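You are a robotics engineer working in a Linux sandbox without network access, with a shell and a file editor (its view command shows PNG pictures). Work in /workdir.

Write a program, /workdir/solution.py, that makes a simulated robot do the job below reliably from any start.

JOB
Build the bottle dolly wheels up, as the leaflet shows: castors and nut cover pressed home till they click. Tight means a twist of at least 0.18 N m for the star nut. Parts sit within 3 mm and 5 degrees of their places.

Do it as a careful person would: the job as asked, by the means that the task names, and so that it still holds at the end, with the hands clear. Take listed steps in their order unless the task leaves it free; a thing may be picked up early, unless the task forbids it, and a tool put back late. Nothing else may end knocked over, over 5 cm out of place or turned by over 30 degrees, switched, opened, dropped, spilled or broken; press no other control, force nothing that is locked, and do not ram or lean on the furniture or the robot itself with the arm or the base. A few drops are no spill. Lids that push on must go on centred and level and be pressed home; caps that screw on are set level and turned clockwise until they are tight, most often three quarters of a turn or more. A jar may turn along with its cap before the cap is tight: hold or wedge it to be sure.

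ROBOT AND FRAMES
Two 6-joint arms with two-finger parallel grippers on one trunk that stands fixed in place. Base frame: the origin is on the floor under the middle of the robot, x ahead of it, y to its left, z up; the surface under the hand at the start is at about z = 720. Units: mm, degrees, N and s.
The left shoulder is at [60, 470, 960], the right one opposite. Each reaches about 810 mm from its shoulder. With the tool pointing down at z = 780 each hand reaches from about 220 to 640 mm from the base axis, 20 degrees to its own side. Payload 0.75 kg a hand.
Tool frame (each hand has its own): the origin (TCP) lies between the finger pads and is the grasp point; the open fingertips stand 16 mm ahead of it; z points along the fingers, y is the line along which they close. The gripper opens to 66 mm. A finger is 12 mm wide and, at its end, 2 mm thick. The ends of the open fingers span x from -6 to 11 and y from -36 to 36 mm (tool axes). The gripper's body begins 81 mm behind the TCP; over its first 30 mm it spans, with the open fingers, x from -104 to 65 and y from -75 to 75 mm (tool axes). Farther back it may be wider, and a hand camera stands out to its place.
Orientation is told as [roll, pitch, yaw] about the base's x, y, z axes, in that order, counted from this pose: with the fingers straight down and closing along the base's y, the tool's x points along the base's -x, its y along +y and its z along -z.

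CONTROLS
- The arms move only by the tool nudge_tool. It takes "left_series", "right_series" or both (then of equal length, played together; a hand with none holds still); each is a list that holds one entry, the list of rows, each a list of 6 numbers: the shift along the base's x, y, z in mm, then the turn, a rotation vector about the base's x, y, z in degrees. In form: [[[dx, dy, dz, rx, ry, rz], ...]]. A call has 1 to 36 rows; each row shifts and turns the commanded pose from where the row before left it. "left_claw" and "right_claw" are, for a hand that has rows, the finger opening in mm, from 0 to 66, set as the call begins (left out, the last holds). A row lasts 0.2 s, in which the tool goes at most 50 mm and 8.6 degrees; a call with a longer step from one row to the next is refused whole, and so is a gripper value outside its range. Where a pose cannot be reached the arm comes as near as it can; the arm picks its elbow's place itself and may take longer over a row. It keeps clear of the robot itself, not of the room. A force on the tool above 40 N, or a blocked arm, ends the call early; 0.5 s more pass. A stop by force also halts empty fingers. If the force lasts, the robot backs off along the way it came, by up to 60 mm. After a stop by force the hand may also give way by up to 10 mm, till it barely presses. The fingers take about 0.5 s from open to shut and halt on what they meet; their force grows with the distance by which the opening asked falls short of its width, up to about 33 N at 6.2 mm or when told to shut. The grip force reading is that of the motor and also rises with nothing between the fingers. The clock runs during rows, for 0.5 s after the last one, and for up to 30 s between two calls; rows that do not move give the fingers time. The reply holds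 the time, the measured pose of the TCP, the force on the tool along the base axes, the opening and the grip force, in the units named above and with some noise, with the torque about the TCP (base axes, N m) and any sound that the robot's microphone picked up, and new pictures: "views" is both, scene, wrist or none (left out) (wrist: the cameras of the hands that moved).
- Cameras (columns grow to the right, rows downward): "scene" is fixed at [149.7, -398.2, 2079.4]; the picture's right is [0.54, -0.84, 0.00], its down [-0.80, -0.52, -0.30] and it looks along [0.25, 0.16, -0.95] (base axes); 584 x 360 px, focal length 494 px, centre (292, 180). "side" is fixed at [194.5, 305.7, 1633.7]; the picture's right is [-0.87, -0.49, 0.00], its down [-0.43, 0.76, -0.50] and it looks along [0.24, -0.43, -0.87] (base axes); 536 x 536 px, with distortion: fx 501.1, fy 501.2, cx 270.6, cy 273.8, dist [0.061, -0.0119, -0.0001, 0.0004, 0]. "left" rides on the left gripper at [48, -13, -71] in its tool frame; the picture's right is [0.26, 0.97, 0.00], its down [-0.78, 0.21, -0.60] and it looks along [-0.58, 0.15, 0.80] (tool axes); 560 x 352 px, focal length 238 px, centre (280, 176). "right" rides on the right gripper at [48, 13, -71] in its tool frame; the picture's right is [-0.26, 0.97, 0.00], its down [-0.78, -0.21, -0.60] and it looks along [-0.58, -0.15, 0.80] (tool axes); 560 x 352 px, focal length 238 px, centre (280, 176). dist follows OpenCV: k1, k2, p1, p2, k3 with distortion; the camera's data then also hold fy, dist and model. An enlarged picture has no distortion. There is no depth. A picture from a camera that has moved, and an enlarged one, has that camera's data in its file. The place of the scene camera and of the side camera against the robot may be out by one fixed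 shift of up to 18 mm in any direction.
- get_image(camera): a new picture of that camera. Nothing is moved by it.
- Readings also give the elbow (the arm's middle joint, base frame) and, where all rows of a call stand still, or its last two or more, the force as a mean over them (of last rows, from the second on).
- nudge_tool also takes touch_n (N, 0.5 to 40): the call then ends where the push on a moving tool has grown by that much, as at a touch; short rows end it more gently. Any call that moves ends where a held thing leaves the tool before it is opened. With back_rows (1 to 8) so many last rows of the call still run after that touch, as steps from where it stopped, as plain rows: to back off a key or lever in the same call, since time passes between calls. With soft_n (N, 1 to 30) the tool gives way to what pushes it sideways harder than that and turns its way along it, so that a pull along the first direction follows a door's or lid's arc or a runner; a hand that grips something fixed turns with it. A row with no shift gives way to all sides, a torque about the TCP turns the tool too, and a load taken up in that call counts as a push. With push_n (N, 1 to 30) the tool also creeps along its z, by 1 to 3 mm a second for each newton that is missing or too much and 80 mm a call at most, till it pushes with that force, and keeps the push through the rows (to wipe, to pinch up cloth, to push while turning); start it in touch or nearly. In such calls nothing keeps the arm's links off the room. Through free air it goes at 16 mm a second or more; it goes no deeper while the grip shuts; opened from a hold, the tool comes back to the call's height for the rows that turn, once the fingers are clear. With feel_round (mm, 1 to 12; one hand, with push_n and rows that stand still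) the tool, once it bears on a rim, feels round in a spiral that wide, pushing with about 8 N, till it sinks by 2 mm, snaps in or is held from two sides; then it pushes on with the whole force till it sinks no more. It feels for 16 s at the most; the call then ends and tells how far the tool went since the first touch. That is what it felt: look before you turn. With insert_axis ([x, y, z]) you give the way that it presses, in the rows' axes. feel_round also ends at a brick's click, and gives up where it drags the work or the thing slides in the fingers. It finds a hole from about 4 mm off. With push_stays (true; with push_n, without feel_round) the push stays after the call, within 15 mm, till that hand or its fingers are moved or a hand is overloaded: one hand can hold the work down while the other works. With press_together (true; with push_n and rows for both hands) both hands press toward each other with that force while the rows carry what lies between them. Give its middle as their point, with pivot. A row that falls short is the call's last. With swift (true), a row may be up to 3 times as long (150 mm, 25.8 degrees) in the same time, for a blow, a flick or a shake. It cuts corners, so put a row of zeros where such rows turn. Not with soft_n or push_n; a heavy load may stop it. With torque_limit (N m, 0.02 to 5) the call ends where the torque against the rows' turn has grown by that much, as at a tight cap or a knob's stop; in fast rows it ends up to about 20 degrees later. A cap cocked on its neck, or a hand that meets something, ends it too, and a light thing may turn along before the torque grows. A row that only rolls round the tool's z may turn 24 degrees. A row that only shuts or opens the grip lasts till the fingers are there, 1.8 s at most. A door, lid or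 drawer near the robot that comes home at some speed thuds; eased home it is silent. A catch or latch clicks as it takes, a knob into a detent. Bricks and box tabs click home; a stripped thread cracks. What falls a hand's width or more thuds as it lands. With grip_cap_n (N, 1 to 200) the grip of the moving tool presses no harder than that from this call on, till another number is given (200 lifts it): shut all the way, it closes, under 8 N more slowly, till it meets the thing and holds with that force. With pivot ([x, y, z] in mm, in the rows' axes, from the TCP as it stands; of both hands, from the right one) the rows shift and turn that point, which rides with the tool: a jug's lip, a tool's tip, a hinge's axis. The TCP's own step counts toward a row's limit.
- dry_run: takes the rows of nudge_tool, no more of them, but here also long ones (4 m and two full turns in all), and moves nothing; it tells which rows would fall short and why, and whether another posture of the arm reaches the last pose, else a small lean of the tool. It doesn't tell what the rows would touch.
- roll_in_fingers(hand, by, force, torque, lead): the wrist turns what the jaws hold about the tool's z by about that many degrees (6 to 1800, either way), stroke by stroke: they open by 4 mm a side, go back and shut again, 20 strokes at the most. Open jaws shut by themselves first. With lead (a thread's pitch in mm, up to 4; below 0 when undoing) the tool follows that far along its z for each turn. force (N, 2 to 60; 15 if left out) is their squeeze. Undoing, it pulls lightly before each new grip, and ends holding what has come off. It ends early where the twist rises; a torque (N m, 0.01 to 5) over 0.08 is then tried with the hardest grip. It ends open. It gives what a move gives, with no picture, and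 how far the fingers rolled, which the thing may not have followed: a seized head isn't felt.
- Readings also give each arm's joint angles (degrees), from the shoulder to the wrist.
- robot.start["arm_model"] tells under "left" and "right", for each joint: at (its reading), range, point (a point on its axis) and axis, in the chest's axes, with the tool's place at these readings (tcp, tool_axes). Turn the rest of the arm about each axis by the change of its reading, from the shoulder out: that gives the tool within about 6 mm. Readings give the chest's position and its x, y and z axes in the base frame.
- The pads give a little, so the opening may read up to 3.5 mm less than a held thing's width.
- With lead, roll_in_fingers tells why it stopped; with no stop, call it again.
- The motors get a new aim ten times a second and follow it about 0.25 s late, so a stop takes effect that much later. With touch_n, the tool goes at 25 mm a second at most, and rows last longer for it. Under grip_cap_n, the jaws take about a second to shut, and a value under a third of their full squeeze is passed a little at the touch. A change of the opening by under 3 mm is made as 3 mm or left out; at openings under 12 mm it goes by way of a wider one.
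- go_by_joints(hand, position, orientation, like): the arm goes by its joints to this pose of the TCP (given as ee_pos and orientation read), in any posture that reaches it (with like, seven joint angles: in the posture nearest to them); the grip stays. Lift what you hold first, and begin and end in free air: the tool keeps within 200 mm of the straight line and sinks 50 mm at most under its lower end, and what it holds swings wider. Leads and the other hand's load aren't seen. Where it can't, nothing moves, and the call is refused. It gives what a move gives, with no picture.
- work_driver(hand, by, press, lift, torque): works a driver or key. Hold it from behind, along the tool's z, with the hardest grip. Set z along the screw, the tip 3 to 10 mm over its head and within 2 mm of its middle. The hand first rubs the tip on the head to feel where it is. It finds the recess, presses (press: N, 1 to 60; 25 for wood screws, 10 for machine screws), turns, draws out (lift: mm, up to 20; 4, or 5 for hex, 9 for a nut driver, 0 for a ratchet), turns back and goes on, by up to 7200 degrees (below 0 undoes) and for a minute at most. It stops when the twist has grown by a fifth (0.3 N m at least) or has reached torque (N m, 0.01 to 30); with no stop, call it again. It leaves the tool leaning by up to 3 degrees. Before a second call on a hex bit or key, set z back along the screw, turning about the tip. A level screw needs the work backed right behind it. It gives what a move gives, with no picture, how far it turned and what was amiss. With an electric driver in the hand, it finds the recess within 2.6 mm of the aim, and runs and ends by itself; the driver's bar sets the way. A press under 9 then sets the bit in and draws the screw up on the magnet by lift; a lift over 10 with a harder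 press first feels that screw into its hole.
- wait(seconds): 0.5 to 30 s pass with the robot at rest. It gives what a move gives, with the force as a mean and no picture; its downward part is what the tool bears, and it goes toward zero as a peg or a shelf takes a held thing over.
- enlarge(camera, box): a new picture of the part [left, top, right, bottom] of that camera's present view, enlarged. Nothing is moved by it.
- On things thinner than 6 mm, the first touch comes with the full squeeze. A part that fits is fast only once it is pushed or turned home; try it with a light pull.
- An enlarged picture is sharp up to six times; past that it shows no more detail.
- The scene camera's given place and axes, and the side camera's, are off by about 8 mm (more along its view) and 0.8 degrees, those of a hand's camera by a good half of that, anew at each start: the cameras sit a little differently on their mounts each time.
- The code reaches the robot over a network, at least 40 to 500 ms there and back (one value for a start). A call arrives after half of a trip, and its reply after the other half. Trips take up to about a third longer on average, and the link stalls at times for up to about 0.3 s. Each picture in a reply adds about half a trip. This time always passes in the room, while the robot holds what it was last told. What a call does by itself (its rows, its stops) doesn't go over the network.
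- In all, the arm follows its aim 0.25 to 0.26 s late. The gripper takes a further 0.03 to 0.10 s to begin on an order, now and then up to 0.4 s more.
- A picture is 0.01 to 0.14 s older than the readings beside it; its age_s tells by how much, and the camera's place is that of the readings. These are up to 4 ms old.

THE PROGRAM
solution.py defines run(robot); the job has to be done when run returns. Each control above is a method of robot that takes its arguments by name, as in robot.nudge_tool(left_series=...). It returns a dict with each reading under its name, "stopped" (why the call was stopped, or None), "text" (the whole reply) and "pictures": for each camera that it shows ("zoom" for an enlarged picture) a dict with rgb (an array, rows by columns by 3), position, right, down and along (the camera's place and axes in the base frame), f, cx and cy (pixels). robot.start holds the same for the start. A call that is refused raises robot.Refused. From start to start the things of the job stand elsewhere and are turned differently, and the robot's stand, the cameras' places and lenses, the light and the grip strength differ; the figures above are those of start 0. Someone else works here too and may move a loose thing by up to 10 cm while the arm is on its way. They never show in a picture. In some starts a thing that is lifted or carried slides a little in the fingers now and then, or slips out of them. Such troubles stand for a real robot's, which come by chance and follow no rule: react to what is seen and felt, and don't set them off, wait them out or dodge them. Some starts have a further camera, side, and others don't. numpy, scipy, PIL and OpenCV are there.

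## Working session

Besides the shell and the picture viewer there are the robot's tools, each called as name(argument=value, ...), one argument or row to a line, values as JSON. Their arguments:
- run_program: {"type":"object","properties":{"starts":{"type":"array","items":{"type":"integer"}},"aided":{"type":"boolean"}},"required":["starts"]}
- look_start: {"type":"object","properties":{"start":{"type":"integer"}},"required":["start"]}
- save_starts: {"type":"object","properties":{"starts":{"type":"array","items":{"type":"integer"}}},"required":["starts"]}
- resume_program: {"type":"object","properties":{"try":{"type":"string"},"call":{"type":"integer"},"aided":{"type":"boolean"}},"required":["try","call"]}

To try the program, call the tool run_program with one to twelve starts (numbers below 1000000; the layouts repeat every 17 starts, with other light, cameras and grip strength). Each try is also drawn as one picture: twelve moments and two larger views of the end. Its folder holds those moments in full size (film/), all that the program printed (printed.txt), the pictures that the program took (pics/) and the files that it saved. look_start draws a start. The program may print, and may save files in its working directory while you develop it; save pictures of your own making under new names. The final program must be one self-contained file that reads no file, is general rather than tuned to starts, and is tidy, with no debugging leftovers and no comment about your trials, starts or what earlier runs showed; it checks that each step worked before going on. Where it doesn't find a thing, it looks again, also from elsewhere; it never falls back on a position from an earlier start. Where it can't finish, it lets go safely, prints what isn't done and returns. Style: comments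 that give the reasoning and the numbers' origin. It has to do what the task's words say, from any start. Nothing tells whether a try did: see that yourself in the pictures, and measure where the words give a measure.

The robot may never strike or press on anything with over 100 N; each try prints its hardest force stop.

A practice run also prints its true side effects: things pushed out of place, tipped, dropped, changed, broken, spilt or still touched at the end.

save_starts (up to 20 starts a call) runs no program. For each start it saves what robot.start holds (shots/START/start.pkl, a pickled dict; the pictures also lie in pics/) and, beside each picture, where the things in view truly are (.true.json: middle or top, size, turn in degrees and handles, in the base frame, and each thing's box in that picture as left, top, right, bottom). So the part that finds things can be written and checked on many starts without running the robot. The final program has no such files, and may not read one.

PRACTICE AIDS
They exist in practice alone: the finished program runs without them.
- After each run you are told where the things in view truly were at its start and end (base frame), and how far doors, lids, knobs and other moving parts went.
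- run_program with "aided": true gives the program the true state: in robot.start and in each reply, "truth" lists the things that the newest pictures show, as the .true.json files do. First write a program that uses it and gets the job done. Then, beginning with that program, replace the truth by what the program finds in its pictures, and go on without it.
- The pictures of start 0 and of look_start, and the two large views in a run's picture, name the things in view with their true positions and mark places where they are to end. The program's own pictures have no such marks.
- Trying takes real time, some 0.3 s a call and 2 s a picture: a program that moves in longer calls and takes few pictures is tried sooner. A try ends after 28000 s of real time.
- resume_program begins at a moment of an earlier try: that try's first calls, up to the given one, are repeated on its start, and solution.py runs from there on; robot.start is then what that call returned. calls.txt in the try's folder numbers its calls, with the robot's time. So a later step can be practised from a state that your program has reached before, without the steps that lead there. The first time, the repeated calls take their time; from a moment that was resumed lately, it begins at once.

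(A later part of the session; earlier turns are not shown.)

```bash
cd /workdir && cat src/g_look.py src/h_calibrate.py
```

```text
# ---------------------------------------------------------------------------------------------
# Looking for things: first with the scene camera, then closely with a hand's.
# ---------------------------------------------------------------------------------------------

# The tool's turns that are tried for a look. What lies ahead on the tool's axis shows between the
# fingertips.
VIEW_AXES = np.array([rz(yaw) @ ry(lean) @ rx(roll) @ DOWN_AXES for yaw in range(-180, 180, 15)
                      for lean in range(-48, 37, 12) for roll in range(-30, 31, 15)])
# Doubts about a pose, along and about the base's axes: of a thing that may lie anyhow, and of one
# that stands flat.
LOOSE, STANDING = np.array([10, 10, 6, 10, 10, 15.0]), np.array([10, 10, 3, 1, 1, 15.0])
# Squares (x, y, reach) that cover the table as far as the hands can get.
FIELD = [(x, y, 135) for y in (-530, -260, 10, 280) for x in (340, 610)]
# The share of a thing's edges that must be in view to find it, and to follow it from a known pose.
LEAST_SEEN, GLIMPSE = 0.25, 0.008


def convincing(sighting, least_seen=LEAST_SEEN, bar=0.78):
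    """Right fits bear out some 75 % of the edges, wrong ones 55 % at the most."""
    return sighting.edges + sighting.colour / 4 > bar and sighting.colour > 0.3 and sighting.seen > least_seen


class Lookout(Bench):
    def __init__(self, robot):
        super().__init__(robot)
        self.lens = dict(robot.start['pictures']['scene'])
        self.scene = camera_pose(self.lens)

    def overhead(self, points):
        """A picture from the scene camera, enlarged about these points."""
        data = enlarged(self.robot, 'scene', self.lens, self.scene, points)
        hands = [part for hand in (self.left, self.right) for part in hand.body(hand.q) + hand.fingers()]
        return Picture(data, self.scene, hands + [(ROBOT_DECK, pose())])

    def in_the_way(self, picture, centre, radius, subject=None):
        """The known things that may hide some of a ball from the camera, and the other hand."""
        eye = picture.pose[:3, 3]
        farther = max(self.left, self.right, key=lambda hand: np.linalg.norm((hand.tool @ hand.mount)[:3, 3] - eye))
        return [(shape, where) for shape, where in [(t.shape, t.pose) for t in self.things if t is not subject]
                + farther.fingers() + farther.body(farther.q) + [(ROBOT_DECK, pose())]
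                if np.linalg.norm(np.cross(place(where, shape.centre) - centre, unit(eye - centre))) < shape.radius + radius]

    def vacant(self, shape, where, subject=None):
        """Whether a shape could be there, without being in the table or in a known thing."""
        core = place(where, thinned(shape.skin - 2 * shape.skin_normals, 200))
        near = [t for t in self.things if t is not subject and t.kind not in (TRAY, RACK)
                and np.linalg.norm(t.centre - place(where, shape.centre)) < t.shape.radius + shape.radius]
        return (core[:, 2].min() > TABLE - 6
                and all(np.mean(t.shape.depth(place(inv(t.pose), core)) > 0) < 0.15 for t in near))

    def explained(self, picture, point):
        """Whether what the picture shows at a point is a known part, before or behind it."""
        eye = picture.pose[:3, 3]
        beyond = point + 60 * unit(point - eye)
        return any(t.shape.hides(place(inv(t.pose), eye), place(inv(t.pose), [beyond]))[0]
                   for t in self.things if t.kind not in (TRAY, RACK))

    def examine(self, picture, shape, guesses, spread, subject=None, capture=4.0, free=False, least_seen=LEAST_SEEN):
        """The best fit from some guessed poses; with free, of those clear of all other things."""
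        def best_of(starts, spread, best):
            for where in starts:
                view = picture.behind(self.in_the_way(picture, place(where, shape.centre), shape.radius, subject))
                sighting = fit(view, shape, where, spread, capture=capture)
                if (sighting.score > best.score and sighting.seen > least_seen
                        and (not free or self.vacant(shape, sighting.pose, subject))):
                    best = sighting
            return best

        found = best_of(guesses, spread, Sighting(pose()))
        if shape is CASTOR.shape and subject not in (self.left.load, self.right.load) and place(found.pose, AXLE)[2] > TABLE + 51:
            # Only an upright castor has its wheel so high. From above the wheel hides the fork, which
            # alone would tell that.
            upright = [pose(place(found.pose, AXLE), rz(heading(found.pose[:3, 1]) + turn)) @ pose(-AXLE) for turn in (-90, 90)]
            upright = best_of(upright, np.minimum(spread, STANDING), Sighting(pose()))
            found = upright if upright.score > found.score - 0.02 else found
        if shape is ARM.shape and free and found.edges > 0.4:
            # Only its ends tell which way round an arm lies, and which way up.
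            found = best_of([found.pose @ turned(pose(), 180 * axis, (0, 0, 16.1)) for axis in np.eye(3)], spread, found)
        return found

    def doubt(self, picture, kind, stances):
        """The scene camera is too far off to tell a thing's height, or a slight tilt."""
        loose = kind is CASTOR or any(s[2, 2] < 0.99 for s in stances)
        distant = [1, 1, 0.1, 1, 1, 1] if loose else [1, 1, 0.1, 0.05, 0.05, 1]
        return (LOOSE if loose else STANDING) * (distant if picture.pose is self.scene else 1)

    def identify(self, picture, thing, reach, stances):
        """Searches round a thing's place for it, in all these stances."""
        shape, spread, guesses = thing.shape, self.doubt(picture, thing.kind, stances), []
        capture = [6, 6, 6, 20, 20, 20 if shape.radius < 50 else 5]  # from how far off a fit gets there
        for _, where in sweep(picture, shape, stances, thing.centre, reach, 3)[:200]:
            apart = (offset(where, guess, shape.centre) for guess in guesses)
            if (len(guesses) < 8 and all(np.linalg.norm(a / capture) > 1 for a in apart)
                    and self.vacant(shape, where, thing)):
                guesses.append(where)
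        best = self.examine(picture, shape, guesses, spread, thing, free=True)
        for _ in range(3 * (spread[3] > 1)):  # a fair fit may lie beside a good one
            if 0.42 < best.edges < 0.68:
                guesses = [moved(best.pose, np.r_[0, 0, 0, turn], shape.centre)
                           for turn in np.vstack([np.eye(3), -np.eye(3)]) * 14]
                best = max(best, self.examine(picture, shape, guesses, spread, thing, free=True),
                           key=lambda s: s.score)
        return best

    def recognise(self, picture, thing, reach, rare):
        """Rare stances come last, as some have so few edges that they fit too easily."""
        best = self.identify(picture, thing, reach, thing.kind.usual)
        if rare and thing.kind.rare and not convincing(best):
            best = max(best, self.identify(picture, thing, reach, thing.kind.rare), key=lambda s: s.score)
        return best

    def spot(self, eye, kind, square, wanted, rare=False):
        """Up to so many new things of a kind in a square (x, y, reach), in pictures from an eye.
        A wide picture only proposes places; a close picture of each decides."""
        centre, reach = np.array([*square[:2], TABLE + 20]), square[2]
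        around = reach + kind.shape.radius
        picture = eye(centre + box((-around, around), (-around, around), (0,)))
        found, tried, stances = [], [], kind.usual + kind.rare * rare
        few = stances if len(stances) < 200 else stances[:24] + stances[24::5]
        for score, where in sweep(picture, kind.shape, few, centre, reach, wanted + 3):
            thing = Thing(kind, where)
            if score < 0.4 or len(found) == wanted or len(tried) == wanted + 4:
                break
            if (thing.centre[0] > 180 and all(np.linalg.norm(thing.centre - t) > 25 for t in tried)
                    and self.vacant(kind.shape, where) and not self.explained(picture, thing.centre)):
                tried.append(thing.centre)
                sighting = self.recognise(eye(thing.surround(30)), thing, 25, rare)
                if convincing(sighting, 0.45):
                    thing.pose = sighting.pose
                    found.append(thing)
                    self.things.append(thing)
        return found

    def locate(self, hand, thing, thorough=False):
        """Corrects a thing's pose from where the hand is, and returns whether it was found. It
        is expected at its last place, but it may have turned, or someone may have moved it by up
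        to 10 cm. A small share of something as big as the dolly is enough to follow it."""
        kind, picture, guess = thing.kind, hand.picture(thing.surround(15)), thing.at_rest
        held = thing is self.other(hand).load
        spread = (10, 10, 10, 3, 3, 3) if held else LOOSE if thing.tilt > 5 else STANDING
        least_seen = LEAST_SEEN if thing.shape.radius < 80 else 0.08
        best = self.examine(picture, thing.shape, [guess], spread, thing, least_seen=least_seen)
        as_it_lay = [turned(guess, turn * UP, thing.centre) for turn in ([0] if held else range(-36, 37, 6))]
        for reach, anyhow in ((20, False), (20, not held), (110, not held)):
            if convincing(best, least_seen) and not (thorough and reach == 20):
                break
            picture = picture if reach == 20 else hand.picture(thing.surround(reach))
            found = (self.recognise(picture, thing, reach, thorough and reach == 20) if anyhow
                     else self.identify(picture, thing, reach, as_it_lay))
            best = max(best, found, key=lambda s: s.score)
        if convincing(best, least_seen):
            thing.pose = kind.nearest_twin(best.pose, thing.pose)
        return convincing(best, least_seen)

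    def locate_neighbours(self, hand, thing, correction):
        """Corrects the poses of what the fingers have to miss when they go for a thing. They may
        need the same correction as the thing itself did."""
        picture = hand.picture(thing.surround(70))
        for other in self.things:
            if other is not thing and other.shape.distance(place(inv(other.pose), [thing.centre]), 70) < 70:
                tray = other.kind in (TRAY, RACK)
                guesses = [other.at_rest]
                if 2 < np.linalg.norm(correction) < 20:
                    guesses.append(shifted(other.at_rest, correction))
                spread = (4, 4, 1, 0.1, 0.1, 1) if tray else (3,) * 6
                sighting = self.examine(picture, other.shape, guesses, spread, other, least_seen=0.12 if tray else LEAST_SEEN)
                if convincing(sighting) or tray and sighting.edges > 0.5:
                    other.pose = sighting.pose
                if tray:  # its height counts only against the thing, which stands in it or beside it
                    inside = (np.abs(place(inv(other.pose), thing.centre)) < other.shape.hull.max(0))[:2].all()
                    error = place(thing.pose, thing.shape.hull)[:, 2].min() - inside * TRAY_FLOOR - other.pose[2, 3]
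                    other.pose = shifted(other.pose, (abs(error) < 7) * error * UP)

    def inspect(self, hand, thing, thorough=False):
        """Goes to look at a thing, if need be from two sides, and returns whether it was found."""
        first, before = None, thing.centre
        for _ in range(2):
            self.view(hand, thing.centre, 60 + 0.7 * thing.shape.radius, first)
            if self.locate(hand, thing, thorough):
                self.locate_neighbours(hand, thing, (thing.centre - before) * [1, 1, 0])
                return True
            first = hand.q
        return False

    def nearer_hand(self, point):
        return self.left if point[1] > 0 and self.left.calibrated else self.right

    def search(self, kind, wanted, likely):
        """Looks for things of a kind till so many are known: in the likely squares and then all
        over the table, with the scene camera and then with the hands' cameras."""
        everywhere = sorted(FIELD, key=lambda square: np.hypot(*np.subtract(square[:2], likely[0][:2])))
        for squares, by_hand in itertools.product((likely, everywhere), (False, True)):
            for square in squares:
                missing = wanted - len(self.all(kind))
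                if missing <= 0:
                    return
                hand = self.nearer_hand(square)
                if by_hand:
                    self.park(self.other(hand))
                    try:
                        self.view(hand, np.array([*square[:2], TABLE]), 300)
                    except Setback:
                        continue
                else:
                    self.park(self.left, self.right)
                self.spot(hand.picture if by_hand else self.overhead, kind, square, missing, by_hand or squares is everywhere)
        if len(self.all(kind)) < wanted:
            raise Setback(f'a {kind.name} is nowhere in sight')

    def viewpoints(self, hand, point, back):
        """Postures for a look at a point from about back mm ahead of the fingers, the best first:
        steep, unstrained, near at hand, and with nothing in the line of sight."""
        backs = np.repeat([back, 1.5 * back, 2.2 * back], len(VIEW_AXES))
        axes = np.tile(VIEW_AXES, (3, 1, 1))
        # The free view spans 30 degrees, from along the tool's axis to the fingertips.
        aside = LENSES[hand.side][0] - np.tan(np.radians(15)) * (backs - LENSES[hand.side][2])
        tools = pose(point - backs[:, None] * axes[:, :, 2] - aside[:, None] * axes[:, :, 0], axes)
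        postures, eyes = hand.joints(tools), (tools @ hand.mount)[:, :3, 3]
        costs = (hand.strain(tools) + (angle_between(eyes - point, UP) / 25) ** 2
                 + 0.4 * travel_time(postures, hand.q) + 3 * (backs / back - 1))
        for k in cheapest(costs, 300):
            if self.room(hand, postures[k], 66) >= ROOM:
                yield postures[k]

    def view(self, hand, point, back, unlike=None):
        """Takes a hand where it sees a point, from another side than from the posture unlike."""
        for q in self.viewpoints(hand, point, back):
            if unlike is None or angle_between(*((hand.tool_at(p) @ hand.mount)[:3, 3] - point for p in (q, unlike))) > 20:
                return self.go(hand, q, 2, None if hand.load else 66)
        raise Setback(f'the {hand.side} hand cannot get a view')


# ---------------------------------------------------------------------------------------------
# Calibration. The joints read up to 4 degrees wrong, each by a constant amount, and the cameras
# sit a few mm off. Both follow from looking at the hub from several postures.
# ---------------------------------------------------------------------------------------------

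class Calibration:
    """Unknown are six joint offsets, the camera's shift and turn on its mount, and the hub's
    x, y, z and yaw."""

    DOUBT = np.array([2.5] * 6 + [5] * 3 + [0.5] * 3 + [200, 200, 2.5, 60])
    NOISE = np.repeat([0.3, 0.1], 3)  # what this model leaves unexplained in a sighting

    def __init__(self, hand, hub):
        self.hand = hand
        self.prior = np.r_[np.zeros(12), hub[:2, 3], TABLE, heading(hub[:3, 0])]
        self.guess, self.covariance = self.prior, np.diag(self.DOUBT ** 2)
        self.reads, self.seen, self.weights, self.tints, self.misfit = [], [], [], [], 0.0

    @property
    def hub(self):
        return pose(self.guess[12:15], rz(self.guess[15]))

    def mount(self, guess):
        return self.hand.given_mount @ pose(guess[6:9], rot(guess[9:12]))

    def misses(self, guess, reads, seen):
        hubs = forward(self.hand.side, reads + guess[:6]) @ self.mount(guess) @ seen
        return np.c_[(hubs[:, :3, :3] - np.eye(3)) @ HUB.shape.centre + hubs[:, :3, 3] - guess[12:15],
                     rotvec(hubs[:, :3, :3] @ rz(-guess[15]))]

    def add(self, picture, sighting):
        self.reads.append(self.hand.q)
        self.tints.append(picture.tint(HUB.shape, sighting.pose))
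        self.seen.append(inv(picture.pose) @ HUB.nearest_twin(sighting.pose, self.hub))
        covariance = np.linalg.inv(sighting.information) + np.diag(self.NOISE ** 2)
        self.weights.append(np.linalg.cholesky(np.linalg.inv(covariance)).T)
        reads, seen, weights = np.array(self.reads), np.array(self.seen), np.array(self.weights)
        result = least_squares(lambda guess: np.r_[(weights @ self.misses(guess, reads, seen)[..., None]).ravel(),
                                                   (guess - self.prior) / self.DOUBT], self.guess)
        self.guess, self.covariance = result.x, np.linalg.inv(result.jac.T @ result.jac)
        self.misfit = np.sqrt(np.mean(result.fun ** 2))
        self.hand.offsets, self.hand.mount = self.guess[:6].copy(), self.mount(self.guess)

    def telling_postures(self):
        """Postures that look at the hub, in the order of how much they would tell for their time."""
        axes = np.tile(VIEW_AXES, (3, 1, 1))
        backs = np.repeat([105, 150, 210], len(VIEW_AXES))
        tools = pose(place(self.hub, HUB.shape.centre) - backs[:, None] * axes[:, :, 2], axes)
        # The first looks keep higher, as the hand may yet be 40 mm lower than it reads.
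        lowest = TABLE + (150 if len(self.reads) < 3 else 118)
        tools = tools[(self.hand.strain(tools) < 0.5) & (tools[:, 2, 3] > lowest)]
        reads, seen = self.hand.joints(tools), inv(tools @ self.hand.mount) @ self.hub
        slopes = np.stack([self.misses(self.guess + 0.01 * step, reads, seen) for step in np.eye(16)], -1)
        slopes = (slopes - self.misses(self.guess, reads, seen)[..., None]) / 0.01 / (2 * self.NOISE[:, None])
        gain = np.linalg.slogdet(np.eye(6) + slopes @ self.covariance @ np.swapaxes(slopes, 1, 2))[1]
        slant = angle_between((tools @ self.hand.mount)[:, :3, 3] - self.hub[:3, 3], UP)
        cost = 0.25 * travel_time(reads, self.hand.q) + (np.maximum(slant - 25, 0) / 15) ** 2 + 2 * strain(reads)
        return reads[np.argsort(cost - gain)]


class Surveyor(Lookout):
    def spot_hub(self):
        """The hub's pose as the scene camera sees it, with the hands out of its way."""
        self.park(self.left, self.right)
        squares = [(*hub.centre[:2], 20) for hub in self.all(HUB)] + [(430, -40, 240), (430, -40, 400)]
        self.things = [thing for thing in self.things if thing.kind is not HUB]
        for square in squares:
            for hub in self.spot(self.overhead, HUB, square, 1):
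                self.lens['white'] = self.overhead(hub.surround(5)).tint(HUB.shape, hub.pose)
                return hub.pose
        raise Setback('the hub is not in sight')

    def sight_hub(self, hand, calibration):
        hub, = self.all(HUB)
        hub.pose = calibration.hub
        for reach, slack in ((20, 0), (45, 28), (150, 42))[len(calibration.reads) < 3:]:
            picture = hand.picture(hub.surround(reach))
            guesses = [found for height in range(-slack, slack + 1, 14) for found in sweep(
                picture, HUB.shape, [shifted(s, height * UP) for s in HUB.usual], hub.centre, reach, 1)[:2]]
            guesses = [where for _, where in sorted(guesses, key=lambda found: -found[0])[:3]]
            sighting = self.examine(picture, HUB.shape, guesses, (30, 30, 30, 8, 8, 8), hub, 6)
            if convincing(sighting):
                return calibration.add(picture, sighting)

    def calibrate(self, hand):
        """Calibrates a hand, and makes it agree with the scene camera about the hub. The first
        hand then sets the scene camera's place, and the scene camera that of the second."""
        before = self.spot_hub()
        if self.wall is None:
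            self.first_x, self.wall = before[0, 3], pose([before[0, 3] + 150, -250, TABLE])
        hand.offsets, hand.base, hand.mount = np.zeros(6), np.zeros(3), hand.given_mount
        calibration, visited = Calibration(hand, before), []
        while len(calibration.reads) < 9 and len(visited) < 14 and calibration.misfit < 4:
            fresh = (q for q in calibration.telling_postures()[:400] if all(travel_time(q, v) > 0.3 for v in visited))
            goal = next((q for q in fresh if self.room(hand, q, 66) >= ROOM), None)
            if goal is None:
                break
            visited.append(goal)
            self.go(hand, goal, 3, 66)
            self.sight_hub(hand, calibration)
        after = HUB.nearest_twin(self.spot_hub(), calibration.hub)
        if np.linalg.norm(after[:2, 3] - before[:2, 3]) > 3:
            raise Setback('the hub was moved while the hand looked at it')
        if len(calibration.reads) < 6 or calibration.misfit > 2.5:
            raise Setback(f'the looks of the {hand.side} hand at the hub do not agree')
        hand.lens['white'], hand.calibrated = np.median(calibration.tints, 0), True
        twist = wrap(heading(after[:3, 0]) - heading(calibration.hub[:3, 0]))
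        hand.offsets[0] += twist
        hand.base = UP * (TABLE - calibration.hub[2, 3])
        seen = shifted(turned(calibration.hub, twist * UP, SHOULDERS[hand.side]), hand.base)
        if hand is self.right:
            self.scene = shifted(self.scene, seen[:3, 3] - after[:3, 3])
            self.all(HUB)[0].pose = seen
        else:
            hand.base += (after[:3, 3] - seen[:3, 3]) * [1, 1, 0]
```

```bash
cd /workdir && cat src/i_handle.py
```

```text
# ---------------------------------------------------------------------------------------------
# Picking up and putting down.
# ---------------------------------------------------------------------------------------------

class Grips:
    """Ways to hold a part: the tool's poses in the part's frame and what each costs, with the
    part's width between the fingers and their opening on the way there. Flat faces can only slide
    and turn between the pads."""

    def __init__(self, girth, opening, choices, flat=False):
        self.girth, self.opening, self.flat = girth, opening, flat
        self.tools, self.costs = (np.array(column) for column in zip(*choices))

    def bite(self):
        """The space that the fingertips sweep as they close."""
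        return Shape([(box((-6, 6), (-self.opening / 2, self.opening / 2), (8, 16)), 'dark')], spacing=1.0)

    def only(self, choices):
        return Grips(self.girth, self.opening, choices, self.flat)


def backed(tool, distance):
    return tool @ pose([0, 0, -distance])


def from_above(point, turn, lean=0, roll=0):
    """With lean below 0 the fingers point away from the camera's side."""
    return pose(point, rz(turn) @ ry(lean) @ rx(roll) @ DOWN_AXES)


def by_the_middle(heights, turns, leans, rolls=(0,)):
    """Grips with the fingertips, which stand 16 mm ahead of the tool's point, at the first of these
    heights or, for want of room, at a later one."""
    return [(backed(from_above((0, 0, height + 5 + abs(lean) / 14), turn, lean, roll), 11),
             (lean / 15) ** 2 + (roll / 6) ** 2 + 1.5 * k)
            for k, height in enumerate(heights) for turn in turns for lean in leans for roll in rolls]


BY_STUD = Grips(13, 40, by_the_middle((30,), range(0, 360, 15), range(-40, 41, 8)))
BY_BOSS = Grips(37.4, 56, by_the_middle((6,), range(0, 360, 15), range(-30, 31, 6)))
BY_FLANGE = Grips(45, 60, by_the_middle((2, 5, 7.5), range(0, 360, 12), range(-48, 49, 6), (0, -8, 8)))
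UPRIGHT = Grips(45, 62, by_the_middle((1,), range(0, 360, 5), (0,)))
BY_RIM = Grips(28, 42, by_the_middle((2, 4.5), range(0, 360, 15), range(-36, 37, 6)))
BY_SIDES = Grips(30, 44, [(from_above((x, 0, 23), 180, lean), (lean / 20) ** 2 + (x + 5) / 30)
                          for x in (-5, 7, 20) for lean in range(-30, 11, 5)], flat=True)
BY_WAIST = Grips(30, 44, [(from_above((0, 0, 23), turn, lean), (lean / 20) ** 2)
                          for turn in (0, 180) for lean in range(-30, 31, 10)])
# Leaning across an arm holds it by its edges, which will do for carrying it.
ANYHOW = Grips(30, 48, [(from_above((x, 0, 23 + 0.3 * abs(roll)), turn, lean, roll),
                         (lean / 25) ** 2 + (roll / 10) ** 2 + abs(x) / 25)
                        for x in (-25, 0, 25) for turn in (0, 180) for lean in range(-40, 41, 10)
                        for roll in range(-36, 37, 6)])
# The wheel is on the far side from the camera, which would else see nothing of the fork.
BY_EARS = Grips(27.8, 48, [(from_above((4, 0, 43), 0, lean), (lean / 15) ** 2) for lean in range(-25, 26, 5)],
                flat=True)
# The gripper leans away from the wheel, if at all, to leave room there for the other hand.
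BY_STEM = Grips(11, 28, [(pose((0, 0, 5), rz(around) @ ry(90)) @ backed(from_above((0, 0, 0), turn, side * lean), short),
                          (lean / 20) ** 2 + (short - 5) / 5)
                         for around in range(0, 360, 10) for turn, side in ((0, 1), (180, -1))
                         for lean in (0, 15, 30) for short in (5, 9, 12)])
# These only do for carrying a fallen castor: on the ears, on the fork's edges and across the wheel.
ROUGH = [Grips(27.8, 40, [(pose(point, ry(around)) @ backed(from_above((0, 0, 0), turn), short), (short - 5) / 6)
                          for point in ((3, 0, 36), AXLE) for around in range(-135, 136, 15)
                          for turn in (0, 180) for short in (5, 11)]),
         Grips(25.8, 38, [(pose((0.8, 0, 25), rx(side * 90) @ ry(around)) @ backed(from_above((0, 0, 0), turn, lean), short),
                           (short - 10) / 5 + (around / 20) ** 2)
                          for side in (1, -1) for around in (-20, 0, 20) for turn in (90, 270)
                          for lean in range(-45, 46, 15) for short in (10, 16, 22)]),
         Grips(40, 51, [(pose(AXLE, rx(side * 90)) @ backed(from_above((0, 0, 0), turn + aside, lean, roll), short),
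                         1 + (short - 10) / 4 + (roll / 15) ** 2 + (aside / 60) ** 2)
                        for side in (1, -1) for turn in (90, 270) for aside in range(-60, 61, 15)
                        for lean in range(-45, 46, 15) for roll in (-12, 0, 12) for short in (10, 14)])]
# For pressing with the fingertips, which stand TIP_GAP over the part: on the cover's top, and astride
# the wheel so that it cannot roll away.
TIP_GAP = 5.0
ON_TOP = {COVER: Grips(14, 14, [(from_above((0, 0, 26 + TIP_GAP), turn), 0) for turn in range(0, 360, 15)]),
          CASTOR: Grips(18, 18, [(from_above((AXLE[0], 0, 86 + TIP_GAP), turn), 0) for turn in (90, 270)])}


class Handler(Surveyor):
    def clear_at(self, hand, tool, openings, ignore=(), extra=()):
        """The room for the gripper at a pose and on its way in."""
        obstacles = self.obstacles(hand, ignore) + list(extra)
        return min(self.gap(hand.fingers(backed(tool, back), opening) + hand.body(hand.joints(backed(tool, back))),
                            obstacles, 6) for back, opening in itertools.product((0, 15, 35), openings))

    def choose(self, hand, thing, grips, targets=None):
        """The best of these grips on a thing with which it can be taken to one of the targets
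        (poses for the thing), as (cost, tool in the thing's frame); None if there is none."""
        tools = thing.pose @ grips.tools
        costs = (grips.costs + hand.strain(tools) + hand.strain(backed(tools, 55))
                 + 0.1 * travel_time(hand.joints(tools), hand.q) + (angle_between(tools[:, :3, 2], -UP) / 45) ** 4)
        # A quick test against the table and the robot's deck spares most of the full ones.
        body = np.vstack([place(at, thinned(shape.skin, 150)) for shape, at in hand.fingers(pose(), grips.opening) + [(PALM, pose())]])
        points = body @ np.swapaxes(tools[:, :3, :3], 1, 2) + tools[:, None, :3, 3]
        inside = [((points > solid.min(0)) & (points < solid.max(0))).all(2) for solid in ROBOT_DECK.corners]
        costs[np.any(inside + [points[..., 2] < TABLE], (0, 2))] = np.inf
        for failed in thing.failed:
            costs += 3 * np.exp(-np.sum((grips.tools - failed) ** 2 * [4, 4, 4, 0.01], (1, 2)))
        if targets is not None:
            ends = np.array(targets)[None] @ grips.tools[:, None]
            later = (hand.strain(ends) + hand.strain(shifted(ends, 50 * UP))
                     + 0.1 * travel_time(hand.joints(ends), hand.joints(tools)[:, None]))
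            costs = costs + later.min(1)
        obstacles, best = self.obstacles(hand), None
        trays = [(tray.shape, tray.pose) for tray in self.all(TRAY) + self.all(RACK)]
        for k in cheapest(costs, 400):
            if best and costs[k] > best[0]:
                break
            # A tray's thin rim must not get between the fingers, which would take the tray along.
            room = self.gap([(grips.bite, tools[k])], trays, 4)
            if room <= 1 or self.gap(hand.fingers(tools[k], grips.opening) + [(PALM, tools[k])], obstacles, 2) <= 1:
                continue
            room = min(room, self.clear_at(hand, tools[k], [grips.opening]),
                       self.clear_at(hand, tools[k], [grips.girth], [thing]))
            cost = costs[k] + (4 - min(room, 4)) ** 2 / 3
            if room > 1 and (best is None or cost < best[0]) and (targets is None or any(
                    self.clear_at(hand, ends[k, j], [grips.girth + 12], [thing]) > 1 for j in cheapest(later[k], 6))):
                best = cost, grips.tools[k]
        return best

    def usable(self, hand, thing, grips):
        """Those of the grips that a hand can take on a thing as it lies, if any, with their costs there."""
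        choices = [self.choose(hand, thing, grips.only([one])) for one in zip(grips.tools, grips.costs)]
        choices = [choice for choice in choices if choice]
        return grips.only([(tool, cost - min(c for c, _ in choices)) for cost, tool in choices]) if choices else grips

    def reach_for(self, hand, thing, grips, grip):
        """Brings the open fingers round a thing, after a last look at it from just before."""
        skin = place(inv(grip), thing.shape.skin)
        mouth = max(20 - skin[(np.abs(skin[:, :2]) < [14, 40]).all(1), 2].min(), 3)
        self.go(hand, hand.joints(backed(thing.pose @ grip, max(55, mouth + 10))), 2, grips.opening)
        before = thing.pose
        if not self.locate(hand, thing):
            raise Lost(thing)
        if np.linalg.norm(offset(thing.pose, before, grip[:3, 3]) / [8, 8, 8, 8, 8, 8]) > 1:
            raise Setback(f'the {thing.kind.name} was not where it had been')
        tool, hand.clicked = thing.pose @ grip, False
        step = hand.line_up(tool, tool[:3, 2], mouth, within=1.0)
        free = hand.force
        hand.check(hand.shift(step))
        miss = tool[:3, 3] - hand.tool[:3, 3]
        if np.linalg.norm(miss) > 4.5 and (free - hand.force) @ tool[:3, 2] < 4:  # only friction held it back
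            hand.check(hand.shift(miss))
            miss = tool[:3, 3] - hand.tool[:3, 3]
        if np.linalg.norm(miss) > 6:
            hand.shift(-tool[:3, 2] * mouth)
            raise Setback(f'the fingers did not get round the {thing.kind.name}')
        if miss @ tool[:3, 2] > 1:
            hand.check(hand.shift(tool[:3, 2] * (miss @ tool[:3, 2])))

    def close_on(self, hand, thing, grips, grip):
        hold = inv(hand.tool) @ thing.pose
        hand.grip(0)
        if not -5 < hand.width - grips.girth < 6:
            hand.grip(grips.opening)
            hand.shift(-hand.tool[:3, 2] * 40)
            raise Setback(f'the fingers did not get hold of the {thing.kind.name}')
        hand.load, hand.girth, hand.grips, hand.meant = thing, hand.width, grips, grip
        hand.hold = hand.squared(hold)

    def measure_hold(self, hand):
        """Finds how the load sits in the fingers, which shift it as they close and may let it slide.
        As it must be there, a lower bar will do: the dark parts show few edges from so near, and
        glare may hide the colour."""
        thing, picture, flat = hand.load, hand.picture(hand.load.surround(6)), hand.grips.flat
        hold = hand.squared(hand.hold) if flat else hand.hold
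        doubt = np.kron(np.eye(2), hand.tool[:3, :3]) * ((4, 0.7, 4, 1, 5, 0.8) if flat else (3, 3, 3, 4, 4, 4))
        slips = [[np.zeros(6)], np.vstack([np.eye(6), -np.eye(6)])[::2] * [7, 7, 7, 12, 12, 12]]
        if hand.grips is BY_STEM:  # it may also roll between the pads, or droop
            slips.append([np.r_[0, 0, 0, angle * axis] for axis in (hold[:3, 2], np.eye(3)[1])
                          for angle in (20, -20, 35, -35, 50, -50)])
        best, spread = Sighting(thing.pose), doubt @ doubt.T
        for steps in slips:
            guesses, capture = [hand.tool @ moved(hold, step, inv(hold)[:3, 3]) for step in steps], 4
            if hand.grips is BY_EARS:
                guesses, capture = [castor_from_behind(picture, guesses, spread)], 0
            best = max(best, self.examine(picture, thing.shape, guesses, spread, thing, capture),
                       key=lambda sighting: sighting.score - 0.02 * (sighting is not best))
            if best.edges > 0.66 or steps is not slips[0] and best.edges > 0.58:
                break
        found = best.edges + max(best.colour, 0.5) / 4 > 0.68
        if found:
            thing.pose, hand.hold = best.pose, inv(hand.tool) @ best.pose
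        return found

    def grasp(self, hand, things, grips, targets=None):
        """Looks at whichever of the things is the easiest to take to one of the targets, and shuts
        the fingers on it."""
        for thing in things[:1] if len(things) == 1 else self.by_ease(hand, things, grips, targets):
            if not self.inspect(hand, thing):
                raise Lost(thing)
            choice = self.choose(hand, thing, grips, targets)
            if choice:
                thing.source = thing.pose
                thing.failed.append(choice[1])
                self.reach_for(hand, thing, grips, choice[1])
                self.close_on(hand, thing, grips, choice[1])
                thing.failed.clear()
                return
        raise NoGrip(f'the {hand.side} hand finds no grip on the {things[0].kind.name}')

    def by_ease(self, hand, things, grips, targets):
        choices = [(self.choose(hand, thing, grips, targets), thing) for thing in things]
        return [thing for _, thing in sorted((c for c in choices if c[0]), key=lambda c: c[0][0] - 9 * c[1].stray)]

    def lift(self, hand, height=40):
        """Lifts the load straight up, and then if need be out from under the robot's deck."""
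        start = hand.tool
        ends = [hand.joints(shifted(start, (ahead, 0, height))) for ahead in (0, 20, 40)]
        deck = [self.gap([(hand.load.shape, hand.tool_at(q) @ hand.hold)], [(ROBOT_DECK, pose())], 12) for q in ends]
        hand.follow(hand.straight(shifted(start, min(height, 24) * UP), 8) + [ends[np.argmax(deck)]], pace=10, rest=1)
        self.measure_hold(hand)

    def let_go(self, hand, back=45):
        before = hand.tool
        hand.relax()
        if hand.load in self.things and np.linalg.norm((hand.tool - before)[:3, 3]) > 10:
            raise Setback(f'the {hand.load.kind.name} has come off its support')
        opening, hand.load = hand.girth + 16, None
        hand.grip(opening)
        hand.follow(hand.straight(backed(hand.tool, back), 10), pace=15, rest=1)

    def meeting(self, giver, taker, grips):
        """Where the giver should hold its load, and by which of the grips the taker should get it
        there. Both hands point down as far as they can, and keep low in case it falls."""
        aloft = pose(2 * TABLE * UP)  # whether the fingers miss each other does not depend on where they meet
        holding = giver.fingers(aloft @ inv(giver.hold)) + [(PALM, aloft @ inv(giver.hold))]
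        rooms = np.array([self.gap(taker.fingers(tool, grips.opening) + taker.fingers(tool, grips.girth) + [(PALM, tool)],
                                   holding, 4) for tool in aloft @ grips.tools])
        fares = grips.costs + np.where(rooms > 0.5, (4 - rooms) ** 2 / 3, np.inf)
        places = box(range(270, 480, 50), range(-160, 161, 40), range(810, 980, 40))
        turns, options = Rotation.random(4000, random_state=0).as_matrix(), []
        for j in cheapest(fares, 3):
            pointing = np.array([inv(giver.hold)[:3, 2], grips.tools[j, :3, 2]])
            poses = pose(places[:, None], turns[((turns @ pointing.T)[:, 2] < -0.35).all(1)]).reshape(-1, 4, 4)
            tools, takes = poses @ inv(giver.hold), poses @ grips.tools[j]
            costs = (fares[j] + (poses[:, 2, 3] - TABLE) / 120 + giver.strain(tools) + giver.strain(backed(tools, 45))
                     + taker.strain(takes) + taker.strain(backed(takes, 70)))
            options += [(costs[k], giver.joints(tools[k]), takes[k], grips.tools[j]) for k in cheapest(costs, 400)]
        for _, q, take, grip in sorted(options, key=lambda option: option[0]):
            if (self.room(giver, q) >= ROOM and self.room(taker, taker.joints(take), grips.opening) >= ROOM
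                    and self.clear_at(taker, take, [grips.opening], [giver.load], giver.body(q)) > 4):
                return q, grip
        raise Setback('the hands cannot meet')

    def hand_over(self, giver, grips, target):
        """Passes the load to the other hand, by one of the grips with which that gets to the target."""
        taker, thing, ends = self.other(giver), giver.load, target @ grips.tools
        later = 2 * (taker.strain(ends) + taker.strain(shifted(ends, 50 * UP)))
        self.park(taker)
        posture, grip = self.meeting(giver, taker, grips.only(zip(grips.tools, grips.costs + later)))
        self.go(giver, posture, 2)
        # The arms may disagree by some mm up here, so the taker goes by its own looks.
        self.go(taker, taker.joints(backed(thing.pose @ grip, 75)), 2, grips.opening)
        if not self.locate(taker, thing):
            giver.grip(0)
            giver.check(True)
            self.measure_hold(giver)
            raise Setback(f'the {thing.kind.name} is not to be seen in the {giver.side} hand')
        self.reach_for(taker, thing, grips, grip)
        self.close_on(taker, thing, grips, grip)
        giver.load = None
        self.let_go(giver)
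        self.park(giver)

    def put_down(self, hand, targets):
        """Sets the load on the table or a tray, at the handiest of the targets."""
        thing, tools = hand.load, np.reshape(targets, (-1, 4, 4)) @ inv(hand.hold)
        costs = hand.strain(tools) + hand.strain(shifted(tools, 40 * UP)) + 0.1 * travel_time(hand.joints(tools), hand.q)
        best = next((k for k in cheapest(costs, 40) if self.clear_at(hand, tools[k], [hand.girth + 12]) > -2), None)
        if best is None:
            raise Setback(f'there is no room to put down the {thing.kind.name}')
        self.go(hand, hand.joints(shifted(tools[best], 30 * UP)))
        hand.check(hand.shift(hand.line_up(shifted(tools[best], -3 * UP), -UP, 9, within=2.0), pace=3))
        self.let_go(hand)
        thing.pose = pose([*thing.pose[:2, 3], targets[best][2, 3]], targets[best][:3, :3])

    def drag(self, hand, thing, grips):
        """With the fingertips on its top, draws a thing out of a corner to where it can be gripped."""
        start, tips, options = thing.pose, ON_TOP[thing.kind], []
        for step in prism(circle(18, step=30)[1:], 0, 0)[:12]:
            thing.pose = shifted(start, step)
            options += [(choice[0], tuple(step)) for choice in [self.choose(hand, thing, grips)] if choice]
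        thing.pose = start
        choice = self.choose(hand, thing, tips)
        if not options or not choice:
            raise NoGrip(f'the {thing.kind.name} cannot be got at')
        self.reach_for(hand, thing, tips, choice[1])
        hand.shift(-TIP_GAP * UP, pace=2.5)
        tool, step = hand.tool, np.array(min(options)[1])
        hand.check(hand.press([shifted(tool, share * step) for share in (0, 0.5, 1)], 6, pace=3))
        thing.pose = shifted(thing.pose, (hand.tool - tool)[:3, 3] * [1, 1, 0])
        hand.relax()
        hand.follow(hand.straight(backed(hand.tool, 40), 10), pace=15, rest=1)

    def move(self, hand, things, grips, targets):
        """Takes one of the things, or the one already held, to one of the targets."""
        if not hand.load:
            self.park(self.other(hand))
            self.grasp(hand, things, grips, targets)
            self.lift(hand)
        self.put_down(hand, targets)
```

```bash
cd /workdir && cat src/j_dolly.py
```

```text
# ---------------------------------------------------------------------------------------------
# The dolly as far as it is built: where it stands, and bringing parts to their seats on it.
# ---------------------------------------------------------------------------------------------

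class Seat:
    """A place for a part: its pose on the member that bears it, and the point of the part that has
    to find the way in. That point is still clear at the height mouth above its place; it is known
    to be in when it is lower than entered and less than slack aside. A part that is held far from
    that point tips when it is held up, and so seems lower by give mm for each newton."""

    def __init__(self, kind, bearer, at, mouth, entered, slack=4.0, point=(0, 0, 0), give=0.0):
        self.kind, self.bearer, self.at, self.point = kind, bearer, at, np.array(point)
        self.mouth, self.entered, self.slack, self.give = mouth, entered, slack, give
        self.part = None


class Builder(Handler):
    def __init__(self, robot):
        super().__init__(robot)
        self.hub = Thing(HUB, pose())
        self.members = [self.hub]  # with poses in the dolly's frame

    @property
    def dolly(self):
        return next(thing for thing in self.things if thing.kind.name in ('hub', 'dolly'))

    def mounted(self, kind):
        return [member for member in self.members if member.kind is kind]

    def target(self, seat, like=None):
        """A seat's pose; for a part that may be turned anyhow, with the turn of like."""
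        where = self.dolly.pose @ seat.bearer.pose @ seat.at
        return where if like is None or seat.kind.repeats == 1 else nearest_turn(where, like, 0)

    def rebuild(self):
        dolly = self.dolly
        dolly.kind = assembly([(member.kind, member.pose) for member in self.members])
        dolly.shape = dolly.kind.shape

    def misfit(self, thing, seat):
        """The shift and turn by which a part is off a seat."""
        return offset(thing.pose, self.target(seat, thing.pose), seat.point)

    def engaged(self, thing, seat, push=0.0):
        off = self.misfit(thing, seat)
        return (np.linalg.norm(off[:2]) < seat.slack and -4 < off[2] < seat.entered - seat.give * push
                and np.linalg.norm(off[3:5]) < 15)

    def seated(self, thing, seat):
        """The task allows 3 mm and 5 degrees."""
        off = offset(thing.pose, self.target(seat, thing.pose), thing.shape.centre)
        return np.linalg.norm(off[:2]) < 3 and abs(off[2]) < 3 and np.linalg.norm(off[3:]) < 4.5

    def track(self, hand, seat):
        """Refits the dolly in a picture of a seat's surroundings, and then by itself the member
        that bears the seat, as each has some play. Returns the dolly's sighting. The end of one
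        arm is enough to follow a dolly that has stayed put, but not one that has turned."""
        dolly, reach = self.dolly, 50 + seat.kind.shape.radius
        picture = hand.picture(place(self.target(seat), seat.point) + box((-reach, reach), (-reach, reach), (0,)))
        picture = picture.behind(self.in_the_way(picture, dolly.centre, dolly.shape.radius, dolly))
        level = dolly.at_rest
        whole = unmoved = fit(picture, dolly.shape, dolly.pose, (3, 3, 1, 0.1, 0.1, 0.4), level, 2.5)
        # Pressing may have shifted it by some mm, and screwing turned it. Such a fit has to be
        # clearly better, since the arms' grooves look much like their sides.
        steps = [(*shift, 0, 0, 0, 0) for radius in (4, 9) for shift in circle(radius, step=180 / radius + 15)[1:]]
        steps += [(0, 0, 0, 0, 0, turn) for turn in (-4, 4, -9, 9, -15, 15)]
        for step in steps:
            if whole.weakest > 0.6 or whole.seen < GLIMPSE / 2:
                break
            spread = (6, 6, 1, 0.1, 0.1, 1.5 + abs(step[5]))
            sighting = fit(picture, dolly.shape, moved(dolly.pose, np.array(step), np.zeros(3)), spread, level, 3.5)
            whole = max(whole, sighting, key=lambda s: (s.score + 0.03 * (s is unmoved)) * (s.seen > whole.seen / 2))
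        if convincing(whole, GLIMPSE):
            dolly.pose = whole.pose
            self.refit(picture, seat.bearer)
        return whole

    def sight(self, hand, seat):
        """Brings the dolly's pose up to date, however far it has moved within the picture."""
        return (convincing(self.track(hand, seat), GLIMPSE)
                or self.locate(hand, self.dolly) and convincing(self.track(hand, seat), GLIMPSE))

    def refit(self, picture, member):
        frame = self.dolly.pose
        view = picture.behind([(m.shape, frame @ m.pose) for m in self.members if m is not member])
        sighting = fit(view, member.shape, frame @ member.pose, (1.5, 1.5, 0.02, 0.02, 0.02, 1), capture=2.5)
        if convincing(sighting):
            member.pose = inv(frame) @ sighting.pose

    def survey(self, hand):
        """Looks at the whole dolly, and refits each of its members."""
        self.view(hand, self.dolly.centre, 230)
        if not self.locate(hand, self.dolly):
            raise Lost(self.dolly)
        picture = hand.picture(self.dolly.surround(5))
        for member in self.members:
            self.refit(picture, member)
        self.rebuild()

    def leeway(self, spots):
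        """How far the finished dolly would be from the nearest other thing, at each of these spots."""
        return np.min([cKDTree(place(t.pose, t.shape.skin)[:, :2]).query(spots[..., :2])[0]
                       for t in self.things if t not in (self.dolly, self.left.load, self.right.load)], 0) - DOLLY_RADIUS

    def best_spot(self):
        """Where to build: the right hand must reach the middle upright, to press and turn there;
        the dolly must be free to turn; and the nearer to the left hand the better. Other people's
        things may lie beyond the place where the hub was found."""
        spots = box(np.arange(250, 620, 5), np.arange(-220, 150, 5), (TABLE,))
        # The table's edge is not seen, but it is no farther off than the trays' near corners.
        edge = min(place(t.pose, t.shape.hull)[:, 0].min() for t in self.all(TRAY) + self.all(RACK))
        right, left = (np.linalg.norm((spots - SHOULDERS[side])[:, :2], axis=1) for side in ('right', 'left'))
        front = max(edge - 10, 235) + ARM_RADIUS + SOCKET_X
        shortfalls = [22 - self.leeway(spots), right - 555, front - spots[:, 0], spots[:, 0] - max(self.first_x, front) - 15]
        return spots[np.argmin(left + sum(np.maximum(s, 0) ** 2 for s in shortfalls) / 4)]

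    def slide(self, hand, goal, rise=-2):
        """With the fingers on the dolly, slides and turns it on the table. As a rule they bear down
        a little, so as not to lift an arm off its peg."""
        dolly = self.dolly
        start, grip = dolly.pose, inv(dolly.pose) @ hand.tool
        change = offset(goal, start, np.zeros(3)) * [1, 1, 0, 0, 0, 1]
        count = int(max(np.linalg.norm(change[:3]) / 10, abs(change[5]) / 5)) + 1
        hand.follow([hand.joints(shifted(moved(start, change * k / count, np.zeros(3)), rise * UP) @ grip)
                     for k in range(1, count + 1)], pace=12, rest=1)
        dolly.pose = moved(start, offset(hand.tool @ inv(grip), start, np.zeros(3)) * [1, 1, 0, 0, 0, 1], np.zeros(3))

    def vantages(self, hand, seat, tool):
        """Postures near a tool pose from which the camera sees a seat past the load."""
        bearer = self.dolly.pose @ seat.bearer.pose
        marks = place(bearer, thinned(seat.bearer.shape.points, 150))
        weights = 1 / (30 + np.linalg.norm(marks - place(self.target(seat), seat.point), axis=1))
        options = []
        for radius, angle, height in itertools.product((35, 60, 85, 115), range(0, 360, 30), (0, 30, 60)):
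            there = shifted(tool, rz(angle) @ [radius, 0, height])
            if np.isfinite(hand.strain(there)):
                view = View(hand.lens, there @ hand.mount, hand.fingers(there) + [(hand.load.shape, there @ hand.hold)])
                seen = np.average(view.shows(marks), weights=weights)
                options.append(((radius + height) / 600 - seen + 0.2 * hand.strain(there), hand.joints(there)))
        return (q for _, q in sorted(options, key=lambda option: option[0]) if self.room(hand, q) > 8)

    def take_aim(self, hand, seat, target):
        """Looks at the seat from beside it, and at the load."""
        over = shifted(target, (seat.mouth + 30) * UP) @ inv(hand.hold)
        for q in itertools.islice(self.vantages(hand, seat, over), 0, 9, 4):
            self.go(hand, q, 2)
            held = self.measure_hold(hand)
            if self.sight(hand, seat) and held:
                return
        raise Lost(self.dolly) if held else Setback(f'the {seat.kind.name} is not to be seen in the fingers')

    def hover(self, hand, seat, target, aside):
        """Brings the load 4 mm over its seat's mouth, and aside of it by so much outward from the
        shoulder and to the left. Looks from there correct the aim. Returns the step down to the mouth."""
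        outward = unit((target[:3, 3] - SHOULDERS[hand.side]) * [1, 1, 0])
        bias = aside[0] * outward + aside[1] * np.cross(UP, outward)
        for _ in range(3):
            mouth = shifted(self.target(seat, target), seat.mouth * UP + bias) @ inv(hand.hold)
            if np.linalg.norm(mouth[:3, 3] - hand.tool[:3, 3]) > 30:
                self.go(hand, hand.joints(shifted(mouth, 25 * UP)))
            step = hand.line_up(mouth, -UP, 4, place(hand.hold, seat.point))
            self.measure_hold(hand)
            sighting = self.track(hand, seat)
            if sighting.seen > 0.14 and not convincing(sighting, GLIMPSE):
                self.lift(hand, 25)
                raise Lost(self.dolly)
            off = self.misfit(hand.load, seat)[:3] - bias
            if np.linalg.norm(off[:2] - outward[:2] * (off @ outward) / 2) < 0.8:
                break
        return unit(step) * max(off[2] - seat.mouth, 0)

    def enter(self, hand, seat, target, aside):
        """Lowers the load a little way into its seat, and returns whether it went in. The load may
        tip in the fingers instead, so a look has to tell how far it has got."""
        for step in (self.hover(hand, seat, target, aside) - (seat.mouth - seat.entered + 3) * UP, -3 * UP):
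            hand.check(hand.shift(step, pace=2.5))
            if hand.clicked:
                return True
            if self.misfit(hand.load, seat)[2] > seat.entered + 1.8:
                break
            self.measure_hold(hand)
            self.track(hand, seat)
            if self.engaged(hand.load, seat, max(hand.force[2] - 2.5, 0)):  # friction reads as 2.5 N
                return True
        self.lift(hand, 12)
        return False

    def insert(self, hand, seat, target, short=0.5):
        """Gets the load into the mouth of its seat, trying round the seat's place if need be. A hand
        that is held up slides away from its shoulder as its aim sinks on; so it starts a little short."""
        if self.engaged(hand.load, seat):
            return
        for attempt, aside in enumerate(((0, 0), (0, 0), (4, 0), (-4, 0), (0, 3), (0, -3), (7, 0), (-7, 0))):
            if attempt % 4 == 0:
                self.take_aim(hand, seat, target)
            if self.enter(hand, seat, target, np.multiply(aside, seat.slack / 10) - (short, 0)):
                return
        raise Setback(f'the {seat.kind.name} would not go onto its seat')

    def lower(self, hand, seat):
        """Lowers the load onto its seat. If it binds, it is rocked down."""
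        hand.check(hand.shift(-UP * (self.misfit(hand.load, seat)[2] + 2), pace=4))
        if self.misfit(hand.load, seat)[2] > 3:
            target = self.target(seat, hand.load.pose)
            turns = 2 * np.vstack([np.eye(3), -np.eye(3), np.zeros(3)])
            hand.check(hand.press([moved(target, np.r_[0, 0, 0, turn], seat.point) @ inv(hand.hold) for turn in turns], 6, 3))

    def bear_on(self, hand, seat, grip):
        """With the tool at this pose in its frame, presses a part down ever harder till it clicks,
        or till the fingers have slid past it. About three quarters of the push arrive. A push is
        never quite upright, and the dolly slides along with it by up to 7 mm."""
        start = hand.tool @ inv(grip)
        for push in range(16, 53, 6):
            part = hand.tool @ inv(grip)
            target = self.target(seat, part)
            height = offset(part, target, seat.point)[2]
            slid = height < -3 or np.linalg.norm((part - start)[:2, 3]) > 10
            if hand.clicked or slid or not hand.press([shifted(target, height * UP) @ grip], push):
                break
        self.dolly.pose = shifted(self.dolly.pose, (hand.tool @ inv(grip) - start)[:3, 3] * [1, 1, 0])

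    def count_in(self, thing, seat, where):
        seat.part = Thing(thing.kind, inv(self.dolly.pose) @ where)
        self.things.remove(thing)
        self.members.append(seat.part)
        self.rebuild()

    def confirm(self, hand, thing, seat):
        """Checks by a look that a part that was let go sits on its seat, and counts it in."""
        thing.pose = self.target(seat, thing.pose)
        for fresh_view in (False, True):
            if fresh_view:
                self.view(hand, thing.centre, 110, hand.q)
            if self.locate(hand, thing) and self.sight(hand, seat) and self.seated(thing, seat):
                where = self.target(seat, thing.pose)
                play = offset(thing.pose, where, seat.point) * [0.5, 0.5, 0, 0, 0, 1]
                return self.count_in(thing, seat, moved(where, play, seat.point))
        raise Lost(thing)
```

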